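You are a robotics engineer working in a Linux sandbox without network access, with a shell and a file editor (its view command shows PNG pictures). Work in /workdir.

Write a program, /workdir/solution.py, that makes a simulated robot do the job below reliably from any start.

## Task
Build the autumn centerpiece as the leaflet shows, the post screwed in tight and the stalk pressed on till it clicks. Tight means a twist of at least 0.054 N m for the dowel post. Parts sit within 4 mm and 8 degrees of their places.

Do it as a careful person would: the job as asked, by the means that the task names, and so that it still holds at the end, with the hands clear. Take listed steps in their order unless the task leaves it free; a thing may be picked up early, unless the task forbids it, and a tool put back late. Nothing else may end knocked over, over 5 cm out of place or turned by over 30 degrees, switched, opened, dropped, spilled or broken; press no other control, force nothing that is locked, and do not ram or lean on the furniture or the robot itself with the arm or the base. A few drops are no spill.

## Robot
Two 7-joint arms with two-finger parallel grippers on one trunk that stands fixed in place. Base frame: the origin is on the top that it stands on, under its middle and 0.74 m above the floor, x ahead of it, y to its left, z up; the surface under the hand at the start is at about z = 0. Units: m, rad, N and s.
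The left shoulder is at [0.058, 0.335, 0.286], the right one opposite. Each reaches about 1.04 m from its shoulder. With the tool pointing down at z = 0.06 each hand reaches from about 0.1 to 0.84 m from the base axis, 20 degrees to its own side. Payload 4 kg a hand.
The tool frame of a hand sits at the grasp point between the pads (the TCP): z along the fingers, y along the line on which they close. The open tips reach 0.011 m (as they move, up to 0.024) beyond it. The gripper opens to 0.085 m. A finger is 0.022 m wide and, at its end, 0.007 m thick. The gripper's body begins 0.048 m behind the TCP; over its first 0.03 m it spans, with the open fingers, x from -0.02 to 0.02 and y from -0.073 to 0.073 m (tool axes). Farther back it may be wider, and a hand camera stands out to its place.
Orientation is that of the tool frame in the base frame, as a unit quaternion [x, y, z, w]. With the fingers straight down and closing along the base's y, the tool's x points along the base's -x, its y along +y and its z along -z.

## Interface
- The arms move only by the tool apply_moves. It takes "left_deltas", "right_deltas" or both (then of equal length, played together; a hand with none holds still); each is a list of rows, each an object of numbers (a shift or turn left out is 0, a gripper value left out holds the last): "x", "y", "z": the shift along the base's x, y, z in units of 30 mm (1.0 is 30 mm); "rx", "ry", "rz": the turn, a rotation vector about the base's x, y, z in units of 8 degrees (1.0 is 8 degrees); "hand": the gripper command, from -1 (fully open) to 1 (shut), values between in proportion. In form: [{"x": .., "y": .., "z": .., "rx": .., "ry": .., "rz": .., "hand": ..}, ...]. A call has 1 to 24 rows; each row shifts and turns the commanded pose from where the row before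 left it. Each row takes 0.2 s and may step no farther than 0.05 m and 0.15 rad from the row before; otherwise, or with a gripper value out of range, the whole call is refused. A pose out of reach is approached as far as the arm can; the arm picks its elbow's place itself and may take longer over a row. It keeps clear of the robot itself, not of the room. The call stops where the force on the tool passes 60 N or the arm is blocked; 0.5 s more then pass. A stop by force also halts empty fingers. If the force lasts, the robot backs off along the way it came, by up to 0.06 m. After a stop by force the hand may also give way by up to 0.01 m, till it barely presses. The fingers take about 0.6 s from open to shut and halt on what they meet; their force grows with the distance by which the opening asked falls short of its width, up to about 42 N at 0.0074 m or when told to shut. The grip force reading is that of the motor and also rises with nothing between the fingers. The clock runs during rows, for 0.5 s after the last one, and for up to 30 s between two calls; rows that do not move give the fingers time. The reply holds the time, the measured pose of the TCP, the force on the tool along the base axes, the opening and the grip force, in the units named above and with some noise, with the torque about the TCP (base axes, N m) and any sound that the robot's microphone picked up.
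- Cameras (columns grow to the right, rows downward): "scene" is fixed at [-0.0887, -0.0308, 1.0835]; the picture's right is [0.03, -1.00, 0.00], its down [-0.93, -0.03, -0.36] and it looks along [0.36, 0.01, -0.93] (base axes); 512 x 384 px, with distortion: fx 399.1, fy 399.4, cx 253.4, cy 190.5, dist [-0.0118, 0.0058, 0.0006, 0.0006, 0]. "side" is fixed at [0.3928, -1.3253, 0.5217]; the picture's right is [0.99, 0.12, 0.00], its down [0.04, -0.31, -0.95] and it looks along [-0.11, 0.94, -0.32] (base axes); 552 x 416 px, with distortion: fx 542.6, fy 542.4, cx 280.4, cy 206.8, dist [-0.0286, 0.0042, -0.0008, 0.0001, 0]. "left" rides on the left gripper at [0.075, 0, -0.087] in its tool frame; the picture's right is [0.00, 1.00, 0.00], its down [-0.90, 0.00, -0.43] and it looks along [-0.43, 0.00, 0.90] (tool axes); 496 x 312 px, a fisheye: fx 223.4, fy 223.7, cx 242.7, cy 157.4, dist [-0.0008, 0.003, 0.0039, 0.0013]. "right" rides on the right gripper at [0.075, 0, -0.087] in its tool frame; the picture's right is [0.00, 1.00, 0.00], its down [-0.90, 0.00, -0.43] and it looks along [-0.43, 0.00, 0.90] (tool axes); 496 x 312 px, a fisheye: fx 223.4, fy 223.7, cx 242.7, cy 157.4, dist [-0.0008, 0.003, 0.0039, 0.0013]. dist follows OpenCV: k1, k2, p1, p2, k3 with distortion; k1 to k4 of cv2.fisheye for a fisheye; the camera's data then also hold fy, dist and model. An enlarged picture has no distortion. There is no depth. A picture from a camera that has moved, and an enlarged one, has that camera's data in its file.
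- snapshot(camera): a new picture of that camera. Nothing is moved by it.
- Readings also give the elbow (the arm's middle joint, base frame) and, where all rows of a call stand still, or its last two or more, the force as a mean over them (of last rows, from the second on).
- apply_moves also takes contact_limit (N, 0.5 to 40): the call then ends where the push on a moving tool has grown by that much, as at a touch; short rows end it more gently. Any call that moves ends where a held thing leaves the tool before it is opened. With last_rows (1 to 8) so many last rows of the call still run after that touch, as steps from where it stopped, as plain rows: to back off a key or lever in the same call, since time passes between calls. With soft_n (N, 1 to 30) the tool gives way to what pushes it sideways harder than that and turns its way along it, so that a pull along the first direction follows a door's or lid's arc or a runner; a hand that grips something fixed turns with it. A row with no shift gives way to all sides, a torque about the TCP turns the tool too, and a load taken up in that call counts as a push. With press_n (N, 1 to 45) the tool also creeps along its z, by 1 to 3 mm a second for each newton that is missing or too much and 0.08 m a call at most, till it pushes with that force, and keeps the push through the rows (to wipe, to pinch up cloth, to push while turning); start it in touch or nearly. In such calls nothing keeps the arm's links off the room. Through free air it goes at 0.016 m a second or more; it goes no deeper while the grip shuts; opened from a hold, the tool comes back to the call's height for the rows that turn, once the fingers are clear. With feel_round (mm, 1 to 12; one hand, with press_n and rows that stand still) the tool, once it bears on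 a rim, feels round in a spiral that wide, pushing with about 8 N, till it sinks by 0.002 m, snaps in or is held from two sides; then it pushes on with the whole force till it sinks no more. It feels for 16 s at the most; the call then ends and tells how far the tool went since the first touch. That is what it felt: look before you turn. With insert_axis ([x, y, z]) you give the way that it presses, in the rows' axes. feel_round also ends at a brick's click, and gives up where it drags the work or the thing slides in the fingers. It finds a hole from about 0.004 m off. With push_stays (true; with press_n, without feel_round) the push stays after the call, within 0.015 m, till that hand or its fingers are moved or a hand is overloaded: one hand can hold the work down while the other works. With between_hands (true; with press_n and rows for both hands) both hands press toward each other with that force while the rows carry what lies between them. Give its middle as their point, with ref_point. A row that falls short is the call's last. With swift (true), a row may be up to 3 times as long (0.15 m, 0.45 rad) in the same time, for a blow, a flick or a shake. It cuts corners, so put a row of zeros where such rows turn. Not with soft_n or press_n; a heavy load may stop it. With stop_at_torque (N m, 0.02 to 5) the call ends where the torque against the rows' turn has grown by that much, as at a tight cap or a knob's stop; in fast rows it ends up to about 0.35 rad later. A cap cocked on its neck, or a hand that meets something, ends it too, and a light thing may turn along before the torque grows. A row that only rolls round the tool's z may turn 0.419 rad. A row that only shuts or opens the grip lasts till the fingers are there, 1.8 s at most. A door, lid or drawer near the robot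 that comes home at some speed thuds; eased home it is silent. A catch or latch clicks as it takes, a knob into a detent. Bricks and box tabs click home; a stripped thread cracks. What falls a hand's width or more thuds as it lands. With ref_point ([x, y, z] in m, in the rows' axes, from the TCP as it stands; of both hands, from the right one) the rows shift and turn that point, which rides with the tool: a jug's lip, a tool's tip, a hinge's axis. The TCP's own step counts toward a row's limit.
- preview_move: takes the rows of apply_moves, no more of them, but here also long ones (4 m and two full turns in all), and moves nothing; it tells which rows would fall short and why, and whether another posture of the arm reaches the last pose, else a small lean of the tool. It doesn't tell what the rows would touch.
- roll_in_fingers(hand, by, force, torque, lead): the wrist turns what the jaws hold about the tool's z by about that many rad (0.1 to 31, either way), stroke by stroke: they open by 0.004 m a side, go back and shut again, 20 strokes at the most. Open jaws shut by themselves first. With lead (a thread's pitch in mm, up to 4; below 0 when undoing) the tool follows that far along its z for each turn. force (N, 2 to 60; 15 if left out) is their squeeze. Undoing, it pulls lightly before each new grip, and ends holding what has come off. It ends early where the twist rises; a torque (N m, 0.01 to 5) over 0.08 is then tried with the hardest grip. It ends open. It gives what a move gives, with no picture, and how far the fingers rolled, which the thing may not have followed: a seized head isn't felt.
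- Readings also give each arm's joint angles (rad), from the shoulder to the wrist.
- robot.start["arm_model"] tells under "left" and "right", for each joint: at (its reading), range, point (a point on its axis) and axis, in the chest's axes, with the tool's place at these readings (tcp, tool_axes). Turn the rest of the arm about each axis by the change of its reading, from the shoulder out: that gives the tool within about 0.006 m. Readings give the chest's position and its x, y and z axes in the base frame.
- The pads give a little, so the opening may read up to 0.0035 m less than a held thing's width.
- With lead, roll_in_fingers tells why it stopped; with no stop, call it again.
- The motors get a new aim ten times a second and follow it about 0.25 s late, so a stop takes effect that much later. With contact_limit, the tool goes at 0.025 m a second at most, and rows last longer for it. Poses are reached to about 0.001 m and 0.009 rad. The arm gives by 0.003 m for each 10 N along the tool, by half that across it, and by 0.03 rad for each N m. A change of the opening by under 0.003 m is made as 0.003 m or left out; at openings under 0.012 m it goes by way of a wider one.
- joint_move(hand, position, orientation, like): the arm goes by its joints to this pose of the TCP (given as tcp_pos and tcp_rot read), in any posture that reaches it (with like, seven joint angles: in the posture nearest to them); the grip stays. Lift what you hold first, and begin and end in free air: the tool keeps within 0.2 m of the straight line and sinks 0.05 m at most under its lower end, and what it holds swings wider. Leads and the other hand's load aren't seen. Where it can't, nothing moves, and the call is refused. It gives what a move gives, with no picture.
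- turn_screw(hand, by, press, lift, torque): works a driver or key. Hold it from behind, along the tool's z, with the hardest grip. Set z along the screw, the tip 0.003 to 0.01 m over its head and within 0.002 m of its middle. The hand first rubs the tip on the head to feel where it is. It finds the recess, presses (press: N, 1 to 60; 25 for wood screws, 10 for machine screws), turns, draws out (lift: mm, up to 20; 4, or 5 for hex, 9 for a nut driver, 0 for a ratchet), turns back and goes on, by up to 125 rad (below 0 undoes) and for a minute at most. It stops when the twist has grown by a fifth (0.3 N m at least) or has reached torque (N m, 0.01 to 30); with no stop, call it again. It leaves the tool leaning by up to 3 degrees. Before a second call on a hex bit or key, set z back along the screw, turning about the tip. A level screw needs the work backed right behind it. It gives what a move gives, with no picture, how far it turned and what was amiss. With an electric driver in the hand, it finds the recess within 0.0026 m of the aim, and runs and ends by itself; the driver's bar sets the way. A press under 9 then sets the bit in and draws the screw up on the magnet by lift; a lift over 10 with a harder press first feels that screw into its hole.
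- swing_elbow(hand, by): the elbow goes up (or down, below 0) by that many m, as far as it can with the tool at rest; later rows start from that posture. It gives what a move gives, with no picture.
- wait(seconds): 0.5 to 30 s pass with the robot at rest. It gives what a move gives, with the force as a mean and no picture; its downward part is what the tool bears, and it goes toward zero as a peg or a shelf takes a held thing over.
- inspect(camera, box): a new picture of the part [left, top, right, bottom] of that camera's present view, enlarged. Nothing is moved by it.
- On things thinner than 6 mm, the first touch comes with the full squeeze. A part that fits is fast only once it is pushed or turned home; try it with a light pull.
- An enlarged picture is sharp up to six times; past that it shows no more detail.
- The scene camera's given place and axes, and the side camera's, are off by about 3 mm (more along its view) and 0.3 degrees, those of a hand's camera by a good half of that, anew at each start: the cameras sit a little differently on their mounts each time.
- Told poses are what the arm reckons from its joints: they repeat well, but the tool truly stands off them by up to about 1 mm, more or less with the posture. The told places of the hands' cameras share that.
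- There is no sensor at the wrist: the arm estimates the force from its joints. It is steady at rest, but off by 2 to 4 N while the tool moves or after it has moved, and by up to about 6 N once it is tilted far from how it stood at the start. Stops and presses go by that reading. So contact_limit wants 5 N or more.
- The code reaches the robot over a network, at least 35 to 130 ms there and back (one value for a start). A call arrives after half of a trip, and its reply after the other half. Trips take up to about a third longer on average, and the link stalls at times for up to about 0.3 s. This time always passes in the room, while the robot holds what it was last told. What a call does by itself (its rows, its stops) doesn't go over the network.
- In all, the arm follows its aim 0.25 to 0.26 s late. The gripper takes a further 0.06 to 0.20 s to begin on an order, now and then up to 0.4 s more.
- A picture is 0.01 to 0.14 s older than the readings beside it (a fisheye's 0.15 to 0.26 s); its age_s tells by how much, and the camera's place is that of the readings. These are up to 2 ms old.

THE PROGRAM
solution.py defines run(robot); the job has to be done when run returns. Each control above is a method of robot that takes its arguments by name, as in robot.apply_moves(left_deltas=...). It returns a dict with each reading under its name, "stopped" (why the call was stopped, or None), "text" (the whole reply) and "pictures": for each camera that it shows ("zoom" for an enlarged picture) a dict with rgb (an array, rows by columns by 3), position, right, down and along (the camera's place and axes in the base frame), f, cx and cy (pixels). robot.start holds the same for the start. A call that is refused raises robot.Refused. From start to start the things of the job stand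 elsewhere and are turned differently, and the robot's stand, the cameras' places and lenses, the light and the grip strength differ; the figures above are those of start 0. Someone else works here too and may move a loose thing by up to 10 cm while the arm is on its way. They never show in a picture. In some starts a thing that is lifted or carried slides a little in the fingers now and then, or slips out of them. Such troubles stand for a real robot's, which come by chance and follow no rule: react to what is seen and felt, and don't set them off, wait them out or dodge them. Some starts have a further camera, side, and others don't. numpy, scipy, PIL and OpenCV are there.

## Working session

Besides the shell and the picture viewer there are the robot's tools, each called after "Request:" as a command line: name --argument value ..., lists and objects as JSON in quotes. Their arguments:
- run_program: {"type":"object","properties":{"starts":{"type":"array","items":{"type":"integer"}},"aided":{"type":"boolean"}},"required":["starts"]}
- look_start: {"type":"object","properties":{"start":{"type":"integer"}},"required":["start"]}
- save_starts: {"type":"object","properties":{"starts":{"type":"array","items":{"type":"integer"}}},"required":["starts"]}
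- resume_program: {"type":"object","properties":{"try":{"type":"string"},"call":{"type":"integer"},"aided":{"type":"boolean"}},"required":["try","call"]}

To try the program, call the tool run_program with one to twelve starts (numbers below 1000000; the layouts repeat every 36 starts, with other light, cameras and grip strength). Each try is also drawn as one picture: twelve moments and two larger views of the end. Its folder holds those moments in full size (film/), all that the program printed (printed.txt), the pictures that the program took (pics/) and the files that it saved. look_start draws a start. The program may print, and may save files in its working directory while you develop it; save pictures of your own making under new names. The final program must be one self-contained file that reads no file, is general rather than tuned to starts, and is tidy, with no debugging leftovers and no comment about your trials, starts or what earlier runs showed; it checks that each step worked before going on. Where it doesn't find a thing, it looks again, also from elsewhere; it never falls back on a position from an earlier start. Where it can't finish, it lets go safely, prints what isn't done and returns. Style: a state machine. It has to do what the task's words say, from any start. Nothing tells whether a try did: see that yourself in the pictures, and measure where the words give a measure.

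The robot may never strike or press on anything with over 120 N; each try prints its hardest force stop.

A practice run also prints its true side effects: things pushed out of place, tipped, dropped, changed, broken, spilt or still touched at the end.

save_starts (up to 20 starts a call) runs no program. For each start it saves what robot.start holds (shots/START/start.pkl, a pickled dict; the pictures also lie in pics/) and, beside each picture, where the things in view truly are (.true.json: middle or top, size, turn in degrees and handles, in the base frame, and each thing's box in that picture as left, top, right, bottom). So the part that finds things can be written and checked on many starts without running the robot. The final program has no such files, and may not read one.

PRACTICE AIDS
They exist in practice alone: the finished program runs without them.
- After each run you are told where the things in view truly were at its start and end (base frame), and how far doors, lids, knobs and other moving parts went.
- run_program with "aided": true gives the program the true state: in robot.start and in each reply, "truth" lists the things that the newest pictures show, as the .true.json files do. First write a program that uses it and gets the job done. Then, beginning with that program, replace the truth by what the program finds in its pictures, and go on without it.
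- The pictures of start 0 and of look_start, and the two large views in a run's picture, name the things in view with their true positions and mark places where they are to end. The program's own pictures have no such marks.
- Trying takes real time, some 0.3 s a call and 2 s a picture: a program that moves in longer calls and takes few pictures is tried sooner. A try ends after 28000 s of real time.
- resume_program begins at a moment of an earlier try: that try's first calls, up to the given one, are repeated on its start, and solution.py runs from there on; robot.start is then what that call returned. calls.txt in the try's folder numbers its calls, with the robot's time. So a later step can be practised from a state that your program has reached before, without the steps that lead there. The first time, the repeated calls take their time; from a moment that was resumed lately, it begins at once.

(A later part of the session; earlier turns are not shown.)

Request:
run_program --starts '[12,1,3,5,14,17]' --aided true

```text
start 12: the program ran to its end; ended at 343 s after 157 calls; force stops 0; side effects: none; picture: runs/021_start12/film.png
truly, at the start (base frame, m): centerpiece plank middle [0.25, -0.111, 0.016], turned 160.0 degrees; large wooden leaf middle [0.295, 0.141, 0.021], turned -90.0 degrees; orange wooden pumpkin middle [0.075, 0.073, 0.021], turned 175.0 degrees; small wooden leaf middle [0.297, -0.371, 0.021], turned -90.0 degrees; lilac wooden pumpkin middle [0.165, -0.326, 0.027], turned 57.0 degrees; cream wooden pumpkin middle [0.371, 0.079, 0.023], turned -14.0 degrees; candle holder middle [0.201, 0.145, 0.025], turned 145.0 degrees; dinner candle middle [0.395, 0.252, 0.063], turned -90.0 degrees; pegged pine cone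 middle [0.34, 0.278, 0.044], turned -143.0 degrees; candle holder middle [0.277, -0.513, 0.025], turned -176.0 degrees; dinner candle middle [0.395, -0.48, 0.063], turned -90.0 degrees; pegged pine cone middle [0.603, -0.408, 0.021], turned 85.0 degrees; red silk dahlia middle [0.096, 0.158, 0.031], turned 55.0 degrees; yellow silk dahlia middle [0.069, -0.427, 0.031], turned 72.0 degrees; pink silk dahlia middle [0.162, -0.506, 0.04], turned -21.0 degrees; dowel post middle [0.395, 0.18, 0.078], turned -90.0 degrees
truly, at the end (base frame, m): centerpiece plank middle [0.251, -0.111, 0.016], turned 160.0 degrees; large wooden leaf middle [0.295, 0.141, 0.021], turned -90.0 degrees; orange wooden pumpkin middle [0.075, 0.073, 0.021], turned 175.0 degrees; small wooden leaf middle [0.297, -0.371, 0.021], turned -90.0 degrees; lilac wooden pumpkin middle [0.165, -0.326, 0.027], turned 57.0 degrees; cream wooden pumpkin middle [0.367, 0.078, 0.023], turned -12.0 degrees; candle holder middle [0.201, 0.145, 0.025], turned 145.0 degrees; dinner candle middle [0.395, 0.252, 0.063], turned -90.0 degrees; pegged pine cone middle [0.34, 0.278, 0.044], turned -143.0 degrees; candle holder middle [0.277, -0.513, 0.025], turned -176.0 degrees; dinner candle middle [0.395, -0.48, 0.063], turned -90.0 degrees; pegged pine cone middle [0.603, -0.408, 0.021], turned 85.0 degrees; red silk dahlia middle [0.096, 0.158, 0.031], turned 55.0 degrees; yellow silk dahlia middle [0.069, -0.427, 0.031], turned 72.0 degrees; pink silk dahlia middle [0.162, -0.506, 0.04], turned -21.0 degrees; dowel post middle [0.246, -0.125, 0.09], turned -131.0 degrees

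start 1: the program ran to its end; ended at 346 s after 137 calls; force stops 0; side effects: none; picture: runs/021_start1/film.png
truly, at the start (base frame, m): centerpiece plank middle [0.35, -0.132, 0.016], turned 67.0 degrees; large wooden leaf middle [0.345, 0.141, 0.021], turned -90.0 degrees; orange wooden pumpkin middle [0.079, 0.075, 0.021], turned 15.0 degrees; small wooden leaf middle [0.347, -0.371, 0.021], turned -90.0 degrees; lilac wooden pumpkin middle [0.249, -0.384, 0.027], turned -126.0 degrees; cream wooden pumpkin middle [0.421, 0.076, 0.023], turned 103.0 degrees; candle holder middle [0.165, 0.065, 0.016], turned -168.0 degrees; dinner candle middle [0.445, 0.252, 0.063], turned -90.0 degrees; pegged pine cone middle [0.347, 0.252, 0.044], turned -90.0 degrees; candle holder middle [0.362, -0.529, 0.025], turned 125.0 degrees; dinner candle middle [0.445, -0.48, 0.063], turned -90.0 degrees; pegged pine cone middle [0.425, -0.347, 0.044], turned 110.0 degrees; red silk dahlia middle [0.255, 0.252, 0.04], turned -90.0 degrees; yellow silk dahlia middle [0.106, -0.47, 0.031], turned 157.0 degrees; pink silk dahlia middle [0.249, -0.524, 0.04], turned -66.0 degrees; dowel post middle [0.445, 0.18, 0.078], turned -90.0 degrees
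truly, at the end (base frame, m): centerpiece plank middle [0.349, -0.132, 0.016], turned 67.0 degrees; large wooden leaf middle [0.345, 0.141, 0.021], turned -90.0 degrees; orange wooden pumpkin middle [0.079, 0.075, 0.021], turned 15.0 degrees; small wooden leaf middle [0.347, -0.371, 0.021], turned -90.0 degrees; lilac wooden pumpkin middle [0.249, -0.384, 0.027], turned -126.0 degrees; cream wooden pumpkin middle [0.421, 0.076, 0.023], turned 103.0 degrees; candle holder middle [0.165, 0.065, 0.016], turned -168.0 degrees; dinner candle middle [0.445, 0.252, 0.063], turned -90.0 degrees; pegged pine cone middle [0.347, 0.252, 0.044], turned -90.0 degrees; candle holder middle [0.362, -0.529, 0.025], turned 125.0 degrees; dinner candle middle [0.445, -0.48, 0.063], turned -90.0 degrees; pegged pine cone middle [0.425, -0.347, 0.044], turned 110.0 degrees; red silk dahlia middle [0.255, 0.252, 0.04], turned -90.0 degrees; yellow silk dahlia middle [0.106, -0.47, 0.031], turned 157.0 degrees; pink silk dahlia middle [0.249, -0.524, 0.04], turned -66.0 degrees; dowel post middle [0.335, -0.126, 0.09], turned 15.0 degrees

start 3: the program ran to its end; ended at 404 s after 188 calls; force stops 0; side effects: none; picture: runs/021_start3/film.png
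truly, at the start (base frame, m): centerpiece plank middle [0.305, -0.094, 0.016], turned 4.0 degrees; large wooden leaf middle [0.345, 0.191, 0.021], turned -90.0 degrees; orange wooden pumpkin middle [0.258, 0.16, 0.03], turned -90.0 degrees; small wooden leaf middle [0.347, -0.321, 0.021], turned -90.0 degrees; lilac wooden pumpkin middle [0.227, -0.298, 0.027], turned 27.0 degrees; cream wooden pumpkin middle [0.377, 0.076, 0.014], turned -75.0 degrees; candle holder middle [0.086, 0.132, 0.016], turned -153.0 degrees; dinner candle middle [0.445, 0.302, 0.063], turned -90.0 degrees; pegged pine cone middle [0.381, 0.305, 0.044], turned -27.0 degrees; candle holder middle [0.396, -0.465, 0.025], turned -16.0 degrees; dinner candle middle [0.445, -0.43, 0.063], turned -90.0 degrees; pegged pine cone middle [0.435, -0.299, 0.044], turned -12.0 degrees; red silk dahlia middle [0.255, 0.302, 0.04], turned -90.0 degrees; yellow silk dahlia middle [0.113, -0.424, 0.031], turned -71.0 degrees; pink silk dahlia middle [0.241, -0.486, 0.04], turned 100.0 degrees; dowel post middle [0.445, 0.23, 0.078], turned -90.0 degrees
truly, at the end (base frame, m): centerpiece plank middle [0.304, -0.087, 0.016], turned 4.0 degrees; large wooden leaf middle [0.345, 0.191, 0.021], turned -90.0 degrees; orange wooden pumpkin middle [0.258, 0.16, 0.03], turned -90.0 degrees; small wooden leaf middle [0.347, -0.321, 0.021], turned -90.0 degrees; lilac wooden pumpkin middle [0.227, -0.298, 0.027], turned 27.0 degrees; cream wooden pumpkin middle [0.377, 0.076, 0.014], turned -75.0 degrees; candle holder middle [0.086, 0.132, 0.016], turned -153.0 degrees; dinner candle middle [0.445, 0.302, 0.063], turned -90.0 degrees; pegged pine cone middle [0.381, 0.305, 0.044], turned -27.0 degrees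; candle holder middle [0.396, -0.465, 0.025], turned -16.0 degrees; dinner candle middle [0.445, -0.43, 0.063], turned -90.0 degrees; pegged pine cone middle [0.435, -0.299, 0.044], turned -12.0 degrees; red silk dahlia middle [0.255, 0.302, 0.04], turned -90.0 degrees; yellow silk dahlia middle [0.113, -0.424, 0.031], turned -71.0 degrees; pink silk dahlia middle [0.241, -0.486, 0.04], turned 100.0 degrees; dowel post middle [0.303, -0.072, 0.09], turned 52.0 degrees

start 5: the program ran to its end; ended at 307 s after 128 calls; force stops 0; side effects: none; picture: runs/021_start5/film.png
truly, at the start (base frame, m): centerpiece plank middle [0.275, -0.075, 0.016], turned -90.0 degrees; large wooden leaf middle [0.345, 0.191, 0.021], turned -90.0 degrees; orange wooden pumpkin middle [0.119, 0.135, 0.021], turned 85.0 degrees; small wooden leaf middle [0.347, -0.321, 0.021], turned -90.0 degrees; lilac wooden pumpkin middle [0.149, -0.262, 0.018], turned 141.0 degrees; cream wooden pumpkin middle [0.431, 0.183, 0.023], turned 85.0 degrees; candle holder middle [0.247, 0.108, 0.02], turned 174.0 degrees; dinner candle middle [0.445, 0.302, 0.063], turned -90.0 degrees; pegged pine cone middle [0.347, 0.302, 0.044], turned -90.0 degrees; candle holder middle [0.521, -0.401, 0.017], turned -88.0 degrees; dinner candle middle [0.445, -0.43, 0.063], turned -90.0 degrees; pegged pine cone middle [0.26, -0.279, 0.044], turned -19.0 degrees; red silk dahlia middle [0.255, 0.302, 0.04], turned -90.0 degrees; yellow silk dahlia middle [0.18, -0.37, 0.031], turned -112.0 degrees; pink silk dahlia middle [0.134, -0.465, 0.031], turned -16.0 degrees; dowel post middle [0.445, 0.23, 0.078], turned -90.0 degrees
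truly, at the end (base frame, m): centerpiece plank middle [0.275, -0.075, 0.016], turned -90.0 degrees; large wooden leaf middle [0.345, 0.191, 0.021], turned -90.0 degrees; orange wooden pumpkin middle [0.119, 0.135, 0.021], turned 85.0 degrees; small wooden leaf middle [0.347, -0.321, 0.021], turned -90.0 degrees; lilac wooden pumpkin middle [0.149, -0.262, 0.018], turned 141.0 degrees; cream wooden pumpkin middle [0.431, 0.183, 0.023], turned 85.0 degrees; candle holder middle [0.247, 0.108, 0.02], turned 174.0 degrees; dinner candle middle [0.445, 0.302, 0.063], turned -90.0 degrees; pegged pine cone middle [0.347, 0.302, 0.044], turned -90.0 degrees; candle holder middle [0.521, -0.401, 0.017], turned -88.0 degrees; dinner candle middle [0.445, -0.43, 0.063], turned -90.0 degrees; pegged pine cone middle [0.26, -0.279, 0.044], turned -19.0 degrees; red silk dahlia middle [0.255, 0.302, 0.04], turned -90.0 degrees; yellow silk dahlia middle [0.18, -0.37, 0.031], turned -112.0 degrees; pink silk dahlia middle [0.134, -0.465, 0.031], turned -16.0 degrees; dowel post middle [0.29, -0.075, 0.09], turned -82.0 degrees

start 14: the program ran to its end; ended at 301 s after 129 calls; force stops 0; side effects: none; picture: runs/021_start14/film.png
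truly, at the start (base frame, m): centerpiece plank middle [0.305, 0.091, 0.016], turned 173.0 degrees; large wooden leaf middle [0.345, 0.291, 0.021], turned -90.0 degrees; orange wooden pumpkin middle [0.251, 0.294, 0.03], turned 131.0 degrees; small wooden leaf middle [0.347, -0.221, 0.021], turned -90.0 degrees; lilac wooden pumpkin middle [0.128, -0.173, 0.018], turned 171.0 degrees; cream wooden pumpkin middle [0.541, 0.358, 0.014], turned 89.0 degrees; candle holder middle [0.075, 0.222, 0.016], turned 73.0 degrees; dinner candle middle [0.445, 0.402, 0.063], turned -90.0 degrees; pegged pine cone middle [0.378, 0.427, 0.044], turned 117.0 degrees; candle holder middle [0.288, -0.289, 0.025], turned -65.0 degrees; dinner candle middle [0.445, -0.33, 0.063], turned -90.0 degrees; pegged pine cone middle [0.44, -0.235, 0.044], turned -90.0 degrees; red silk dahlia middle [0.255, 0.402, 0.04], turned -90.0 degrees; yellow silk dahlia middle [0.155, -0.356, 0.031], turned -136.0 degrees; pink silk dahlia middle [0.238, -0.378, 0.04], turned 174.0 degrees; dowel post middle [0.445, 0.33, 0.078], turned -90.0 degrees
truly, at the end (base frame, m): centerpiece plank middle [0.305, 0.091, 0.016], turned 173.0 degrees; large wooden leaf middle [0.345, 0.291, 0.021], turned -90.0 degrees; orange wooden pumpkin middle [0.251, 0.294, 0.03], turned 131.0 degrees; small wooden leaf middle [0.347, -0.221, 0.021], turned -90.0 degrees; lilac wooden pumpkin middle [0.128, -0.173, 0.018], turned 171.0 degrees; cream wooden pumpkin middle [0.541, 0.358, 0.014], turned 89.0 degrees; candle holder middle [0.075, 0.222, 0.016], turned 73.0 degrees; dinner candle middle [0.445, 0.402, 0.063], turned -90.0 degrees; pegged pine cone middle [0.378, 0.427, 0.044], turned 117.0 degrees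; candle holder middle [0.288, -0.289, 0.025], turned -65.0 degrees; dinner candle middle [0.445, -0.33, 0.063], turned -90.0 degrees; pegged pine cone middle [0.44, -0.235, 0.044], turned -90.0 degrees; red silk dahlia middle [0.255, 0.402, 0.04], turned -90.0 degrees; yellow silk dahlia middle [0.155, -0.356, 0.031], turned -136.0 degrees; pink silk dahlia middle [0.238, -0.378, 0.04], turned 174.0 degrees; dowel post middle [0.303, 0.076, 0.09], turned 43.0 degrees

start 17: the program ran to its end; ended at 356 s after 150 calls; force stops 0; side effects: none; picture: runs/021_start17/film.png
truly, at the start (base frame, m): centerpiece plank middle [0.242, -0.048, 0.016], turned 21.0 degrees; large wooden leaf middle [0.345, 0.191, 0.021], turned -90.0 degrees; orange wooden pumpkin middle [0.135, 0.125, 0.021], turned 49.0 degrees; small wooden leaf middle [0.347, -0.321, 0.021], turned -90.0 degrees; lilac wooden pumpkin middle [0.152, -0.242, 0.018], turned -120.0 degrees; cream wooden pumpkin middle [0.44, 0.16, 0.023], turned -90.0 degrees; candle holder middle [0.252, 0.23, 0.025], turned -90.0 degrees; dinner candle middle [0.445, 0.302, 0.063], turned -90.0 degrees; pegged pine cone middle [0.366, 0.334, 0.044], turned 12.0 degrees; candle holder middle [0.368, -0.525, 0.017], turned -178.0 degrees; dinner candle middle [0.445, -0.43, 0.063], turned -90.0 degrees; pegged pine cone middle [0.499, -0.343, 0.035], turned 75.0 degrees; red silk dahlia middle [0.123, 0.223, 0.031], turned 6.0 degrees; yellow silk dahlia middle [0.05, -0.422, 0.031], turned 41.0 degrees; pink silk dahlia middle [0.242, -0.435, 0.04], turned -31.0 degrees; dowel post middle [0.445, 0.23, 0.078], turned -90.0 degrees
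truly, at the end (base frame, m): centerpiece plank middle [0.242, -0.048, 0.016], turned 21.0 degrees; large wooden leaf middle [0.345, 0.191, 0.021], turned -90.0 degrees; orange wooden pumpkin middle [0.134, 0.126, 0.021], turned 50.0 degrees; small wooden leaf middle [0.347, -0.321, 0.021], turned -90.0 degrees; lilac wooden pumpkin middle [0.152, -0.242, 0.018], turned -120.0 degrees; cream wooden pumpkin middle [0.44, 0.16, 0.023], turned -90.0 degrees; candle holder middle [0.252, 0.23, 0.025], turned -90.0 degrees; dinner candle middle [0.445, 0.302, 0.063], turned -90.0 degrees; pegged pine cone middle [0.366, 0.334, 0.044], turned 12.0 degrees; candle holder middle [0.368, -0.525, 0.017], turned -178.0 degrees; dinner candle middle [0.445, -0.43, 0.063], turned -90.0 degrees; pegged pine cone middle [0.499, -0.343, 0.035], turned 75.0 degrees; red silk dahlia middle [0.123, 0.223, 0.031], turned 6.0 degrees; yellow silk dahlia middle [0.05, -0.422, 0.031], turned 41.0 degrees; pink silk dahlia middle [0.242, -0.435, 0.04], turned -31.0 degrees; dowel post middle [0.236, -0.034, 0.09], turned -92.0 degrees
```

```bash
cd /workdir; python3 dev/sum.py 021 | cut -c1-300; sed -n '/DROPPED/,$p' runs/021_start3/log.txt | cut -c1-150 | head -70; for s in 12 1 5 14 17; do sed -n '/DROPPED/,$p' runs/021_start$s/log.txt | grep -E "locate|plan|touch" | cut -c7-120 | tr '\n' '|' ; echo; done
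```

```text
# 1 346 END 0 real 333
    post | carry: dropped on purpose; ~post x2
# 3 404 END 0 real 429
    post | carry: dropped on purpose; ~post x3; insert: STOP: touch; ~plank; locate: is not where it was
# 5 307 END 0 real 331
    post | carry: dropped on purpose; ~post x2
# 12 343 END 0 real 334
    post | carry: dropped on purpose; ~post x2
# 14 301 END 0 real 305
    post | carry: dropped on purpose; ~post x2
# 17 356 END 0 real 337
    post | carry: dropped on purpose; ~post x2; grasp: STOP: the held thing left the tool
   86     DROPPED at [288.8 -38.0 185.8]
   86 !!! carry: dropped on purpose
   86    recover #55
   89 == post at post #57 real 91
   89    search #57
   93     ~~ moved dowel post [445.0 230.0 113.0] -> [231.0  10.0   5.0] tilt 0 90 yaw -90.0 -121.0
   93 == post at post #60 real 98
  104     locate post pics [20, 21] 0.91(0.91)+0.38 err [ 1.2  0.4 -1.8] tilt 90/90
  104     plan left  tilt 90 price 7.7 w 10 cost 10.2+0.0 open 26 drop 0 #69
  126     load d[-0.0  0.1 -0.1] 0.2deg post pics [24] 0.79(0.79)+0.50 err [ 0.8 -0.2 -1.5] tilt 90/90
  139     guide plank pics [25, 26] 1.22(1.12)+0.81 err [-1.0 -1.0 -0.4] tilt 0/0
  139     load d[-0.1  0.3 -0.1] 0.2deg post pics [27] 0.72(0.72)+0.50 err [-0.9 -1.5 -0.2] tilt 1/1
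  143     load d[ 2.8 -0.3 -0.1] 0.2deg post pics [28] 0.67(0.67)+0.50 err [-1.0 -1.1 18.5] tilt 0/0
  143     guide plank pics [25, 26, 28] 1.16(1.06)+0.86 err [-1.1 -1.1 -0.5] tilt 0/0
  145     apply_moves #92 stopped in row 2 (left hand): touch  F [-0.5  3.2 -1.0] z 168.2
  145 !!! insert: the left arm was stopped on its way: stopped in row 2 (left hand): the force on the tool changed by as much as was asked; the comman
  145    recover #92
  150     ~~ moved centerpiece plank [305.0 -94.0  16.0] -> [305.0 -87.0  16.0] tilt 0 0 yaw 4.0 4.0
  153     guide plank pics [29, 30] 1.30(1.19)+0.33 err [-1.2 -0.8 -0.6] tilt 0/0
  153     load d[-0.0 -3.0 -1.0] 1.4deg post pics [31] 0.66(0.66)+0.50 err [-1.4 -3.8 18.5] tilt 1/3
  158     load d[ 0.1  0.0 -0.9] 0.4deg post pics [32] 0.68(0.68)+0.50 err [-1.8 -3.4 18.0] tilt 0/3
  158     guide plank pics [29, 30, 32] 1.20(0.97)+0.37 err [-1.1 -0.8 -0.5] tilt 0/0
  164     insert foot z 23.2 F [-2.1  3.9 14.0] w 9.9 #108
  165     lower foot z 16.6 F [-2.9  2.8 15.6] w 9.5 #109
  165    leave #109
  169 == post at post #111 real 191
  177     ~~ moved dowel post [304.0 -70.0 100.0] -> [ 251.0 -119.0   36.0] tilt 3 90 yaw 21.0 144.0
  179     FAILED post pics [34] 0.09(0.09)+0.00 err [84.7 13.0  2.0] tilt 93/90
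  179 !!! locate: the post is not where it was
  179    recover #118
  193 == post at post #120 real 217
  216     locate post pics [36, 37] 0.74(0.72)+0.38 err [ 0.0 -0.3 -1.1] tilt 91/90
  216     plan right  tilt 105 price 10.1 w 10 cost 12.7+0.8 open 26 drop 0 #134
  235     load d[ 0.2 -1.1 -0.9] 0.7deg post pics [40] 0.75(0.75)+0.50 err [-0.6  0.4 -0.0] tilt 91/90
  248     guide plank pics [41, 42] 1.15(1.11)+0.62 err [-1.0  1.4  0.0] tilt 0/0
  248     load d[-0.2 -0.3 -0.3] 0.3deg post pics [43] 0.62(0.62)+0.50 err [0.1 0.4 0.4] tilt 0/1
  252     load d[-0.1  0.1 -0.2] 0.1deg post pics [44] 0.66(0.66)+0.50 err [-0.3  0.6 -0.0] tilt 0/0
  252     guide plank pics [41, 42, 44] 1.16(1.14)+0.62 err [-1.1  1.3  0.1] tilt 0/0
  257     insert foot z 24.1 F [ 5.1 -2.1  6.0] w 9.5 #158
  258     lower foot z 21.1 F [ 6.0 -2.0 12.7] w 9.5 #159
  258    leave #159
  263 == post at post #161 real 294
  279     ~~ moved dowel post [303.0 -72.0 114.0] -> [304.0 -72.0  93.0] tilt 0 0 yaw 51.0 50.0
  282     locate post pics [45, 46] 0.95(0.78)+0.50 err [-0.7 -0.2 -0.7] tilt 0/0
  282     plan left  tilt -0 price 0.0 w 10 cost 0.0+0.0 open 26 drop 0 #173
  296     lower foot z 22.7 F [-2.8  2.7 11.6] w 9.9 #180
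  296    screw #180
  358     roll_in_fingers #181  fingers rolled: 16.93|strokes: 6 F [-1.2 -0.6 -0.3] z 154.5
  382     roll_in_fingers #182 the twist at the wrist rose to the torque asked for fingers rolled: 1.676|strokes: 3 F [ 1.3  0.1 -0.5] z 154.5
  393     roll_in_fingers #183 the twist at the wrist rose to the torque asked for fingers rolled: 0.035|strokes: 2 F [-1.9 -0.2 -0.7] z 154.4
  404 END 0 real 429
    locate post pics [22, 23] 0.74(0.71)+0.37 err [ 0.0 -0.2  0.3] tilt 88/90|    plan left  tilt 75 price 7.7 w 10 cost 16.2+0.0 open 15 drop 0 #80|    guide plank pics [27, 28] 1.46(1.42)+0.33 err [ 0.3 -0.2 -0.6] tilt 0/0|    guide plank pics [27, 28, 30] 1.35(1.16)+0.35 err [ 0.3 -0.2 -0.5] tilt 0/0|    apply_moves #109 stopped in row 9 (left hand): touch  F [ 3.6 -1.7 -2.4] z 158.4|    guide plank pics [27, 28, 31] 1.33(1.19)+0.50 err [ 0.3 -0.2 -0.5] tilt 0/0|    apply_moves #113 stopped in row 7 (left hand): touch  F [ 1.1 -3.6 -1.5] z 157.9|    guide plank pics [27, 28, 32] 1.34(1.20)+0.48 err [ 0.3 -0.2 -0.5] tilt 0/0|    apply_moves #117 stopped in row 9 (left hand): touch  F [ 3.5 -1.9 -2.7] z 157.6|    guide plank pics [27, 28, 33] 1.34(1.19)+0.49 err [ 0.3 -0.2 -0.5] tilt 0/0|    apply_moves #121 stopped in row 9 (left hand): touch  F [ 1.5 -2.1 -1.4] z 157.3|    guide plank pics [27, 28, 34] 1.32(1.16)+0.49 err [ 0.2 -0.2 -0.5] tilt 0/0|    locate post pics [35, 36] 0.94(0.79)+0.50 err [-0.2  0.1 -1.3] tilt 0/0|    plan right  tilt -0 price 0.0 w 10 cost 0.0+0.0 open 26 drop 0 #142|    apply_moves #149 stopped in row 4 (right hand): touch  F [-0.5 -1.6  0.9] z 156.6|
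    locate post pics [20, 21] 0.78(0.71)+0.41 err [ 0.6  0.6 -1.6] tilt 90/90|    plan left  tilt 90 price 7.7 w 10 cost 10.1+0.0 open 26 drop 0 #74|    guide plank pics [25, 26] 1.00(0.95)+0.32 err [ 0.8  0.6 -0.5] tilt 0/0|    guide plank pics [25, 26, 28] 0.97(0.89)+0.33 err [ 0.8  0.6 -0.5] tilt 0/0|    locate post pics [29, 30] 0.95(0.78)+0.50 err [-1.2 -0.3 -1.1] tilt 0/0|    plan right  tilt 0 price 0.0 w 10 cost 0.0+0.0 open 26 drop 0 #119|    apply_moves #127 stopped in row 4 (right hand): touch  F [ 3.3  1.2 -0.5] z 156.7|
    locate post pics [20, 21] 0.84(0.78)+0.39 err [-0.9  0.5 -0.8] tilt 90/90|    plan left  tilt 90 price 7.7 w 10 cost 9.1+0.1 open 26 drop 0 #68|    guide plank pics [25, 26] 1.09(0.95)+0.40 err [ 0.1 -0.0 -1.0] tilt 0/0|    guide plank pics [25, 26, 28] 1.02(0.84)+0.35 err [-0.0  0.1 -1.0] tilt 0/0|    apply_moves #95 stopped in row 5 (left hand): touch  F [ 1.8 -0.9  3.6] z 147.9|    locate post pics [29, 30] 0.93(0.78)+0.50 err [ 0.6  0.7 -0.9] tilt 0/0|    plan right  tilt 0 price 0.0 w 10 cost 0.0+0.0 open 26 drop 0 #110|    apply_moves #118 stopped in row 4 (right hand): touch  F [-0.5  0.5  1.2] z 157.1|
    locate post pics [22, 23] 0.83(0.80)+0.41 err [-0.6  0.4 -0.9] tilt 65/66|    plan left  tilt 60 price 5.0 w 10 cost 5.9+0.0 open 26 drop 0 #73|    guide plank pics [27, 28] 1.30(1.20)+0.55 err [-0.4  0.1 -0.5] tilt 0/0|    guide plank pics [27, 28, 30] 1.18(1.01)+0.83 err [-0.4  0.0 -0.5] tilt 0/0|    apply_moves #98 stopped in row 8 (left hand): touch  F [0.3 3.0 2.4] z 159.2|    guide plank pics [27, 28, 31] 1.17(0.99)+0.81 err [-0.4 -0.0 -0.6] tilt 0/0|    apply_moves #103 stopped in row 5 (left hand): touch  F [0.5 3.2 1.3] z 152.3|    locate post pics [32, 33] 0.93(0.77)+0.50 err [-0.1  0.5 -1.4] tilt 0/0|    plan left  tilt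 -0 price 0.0 w 10 cost 0.0+0.0 open 26 drop 0 #114|    apply_moves #121 stopped in row 4 (left hand): touch  F [-1.8  1.2  1.0] z 156.8|
    locate post pics [20, 21] 0.97(0.94)+0.35 err [ 0.7  1.1 -1.6] tilt 90/90|    plan left  tilt 105 price 12.1 w 10 cost 19.1+1.5 open 15 drop 0 #69|    locate post pics [25, 26] 0.94(0.93)+0.40 err [-0.7  1.7 -0.8] tilt 90/90|    plan right  tilt 90 price 12.1 w 10 cost 17.3+0.0 open 19 drop 0 #92|    guide plank pics [30, 31] 1.06(1.06)+0.24 err [-0.1 -0.2 -0.3] tilt 0/0|    guide plank pics [30, 31, 33] 1.02(0.80)+0.24 err [-0.4 -0.5 -0.2] tilt 0/0|    locate post pics [34, 35] 0.96(0.80)+0.50 err [ 0.1 -0.2 -0.7] tilt 0/0|    plan left  tilt -0 price 0.0 w 10 cost 0.0+0.0 open 26 drop 0 #135|    apply_moves #142 stopped in row 5 (left hand): touch  F [1.0 1.5 2.8] z 158.1|
```

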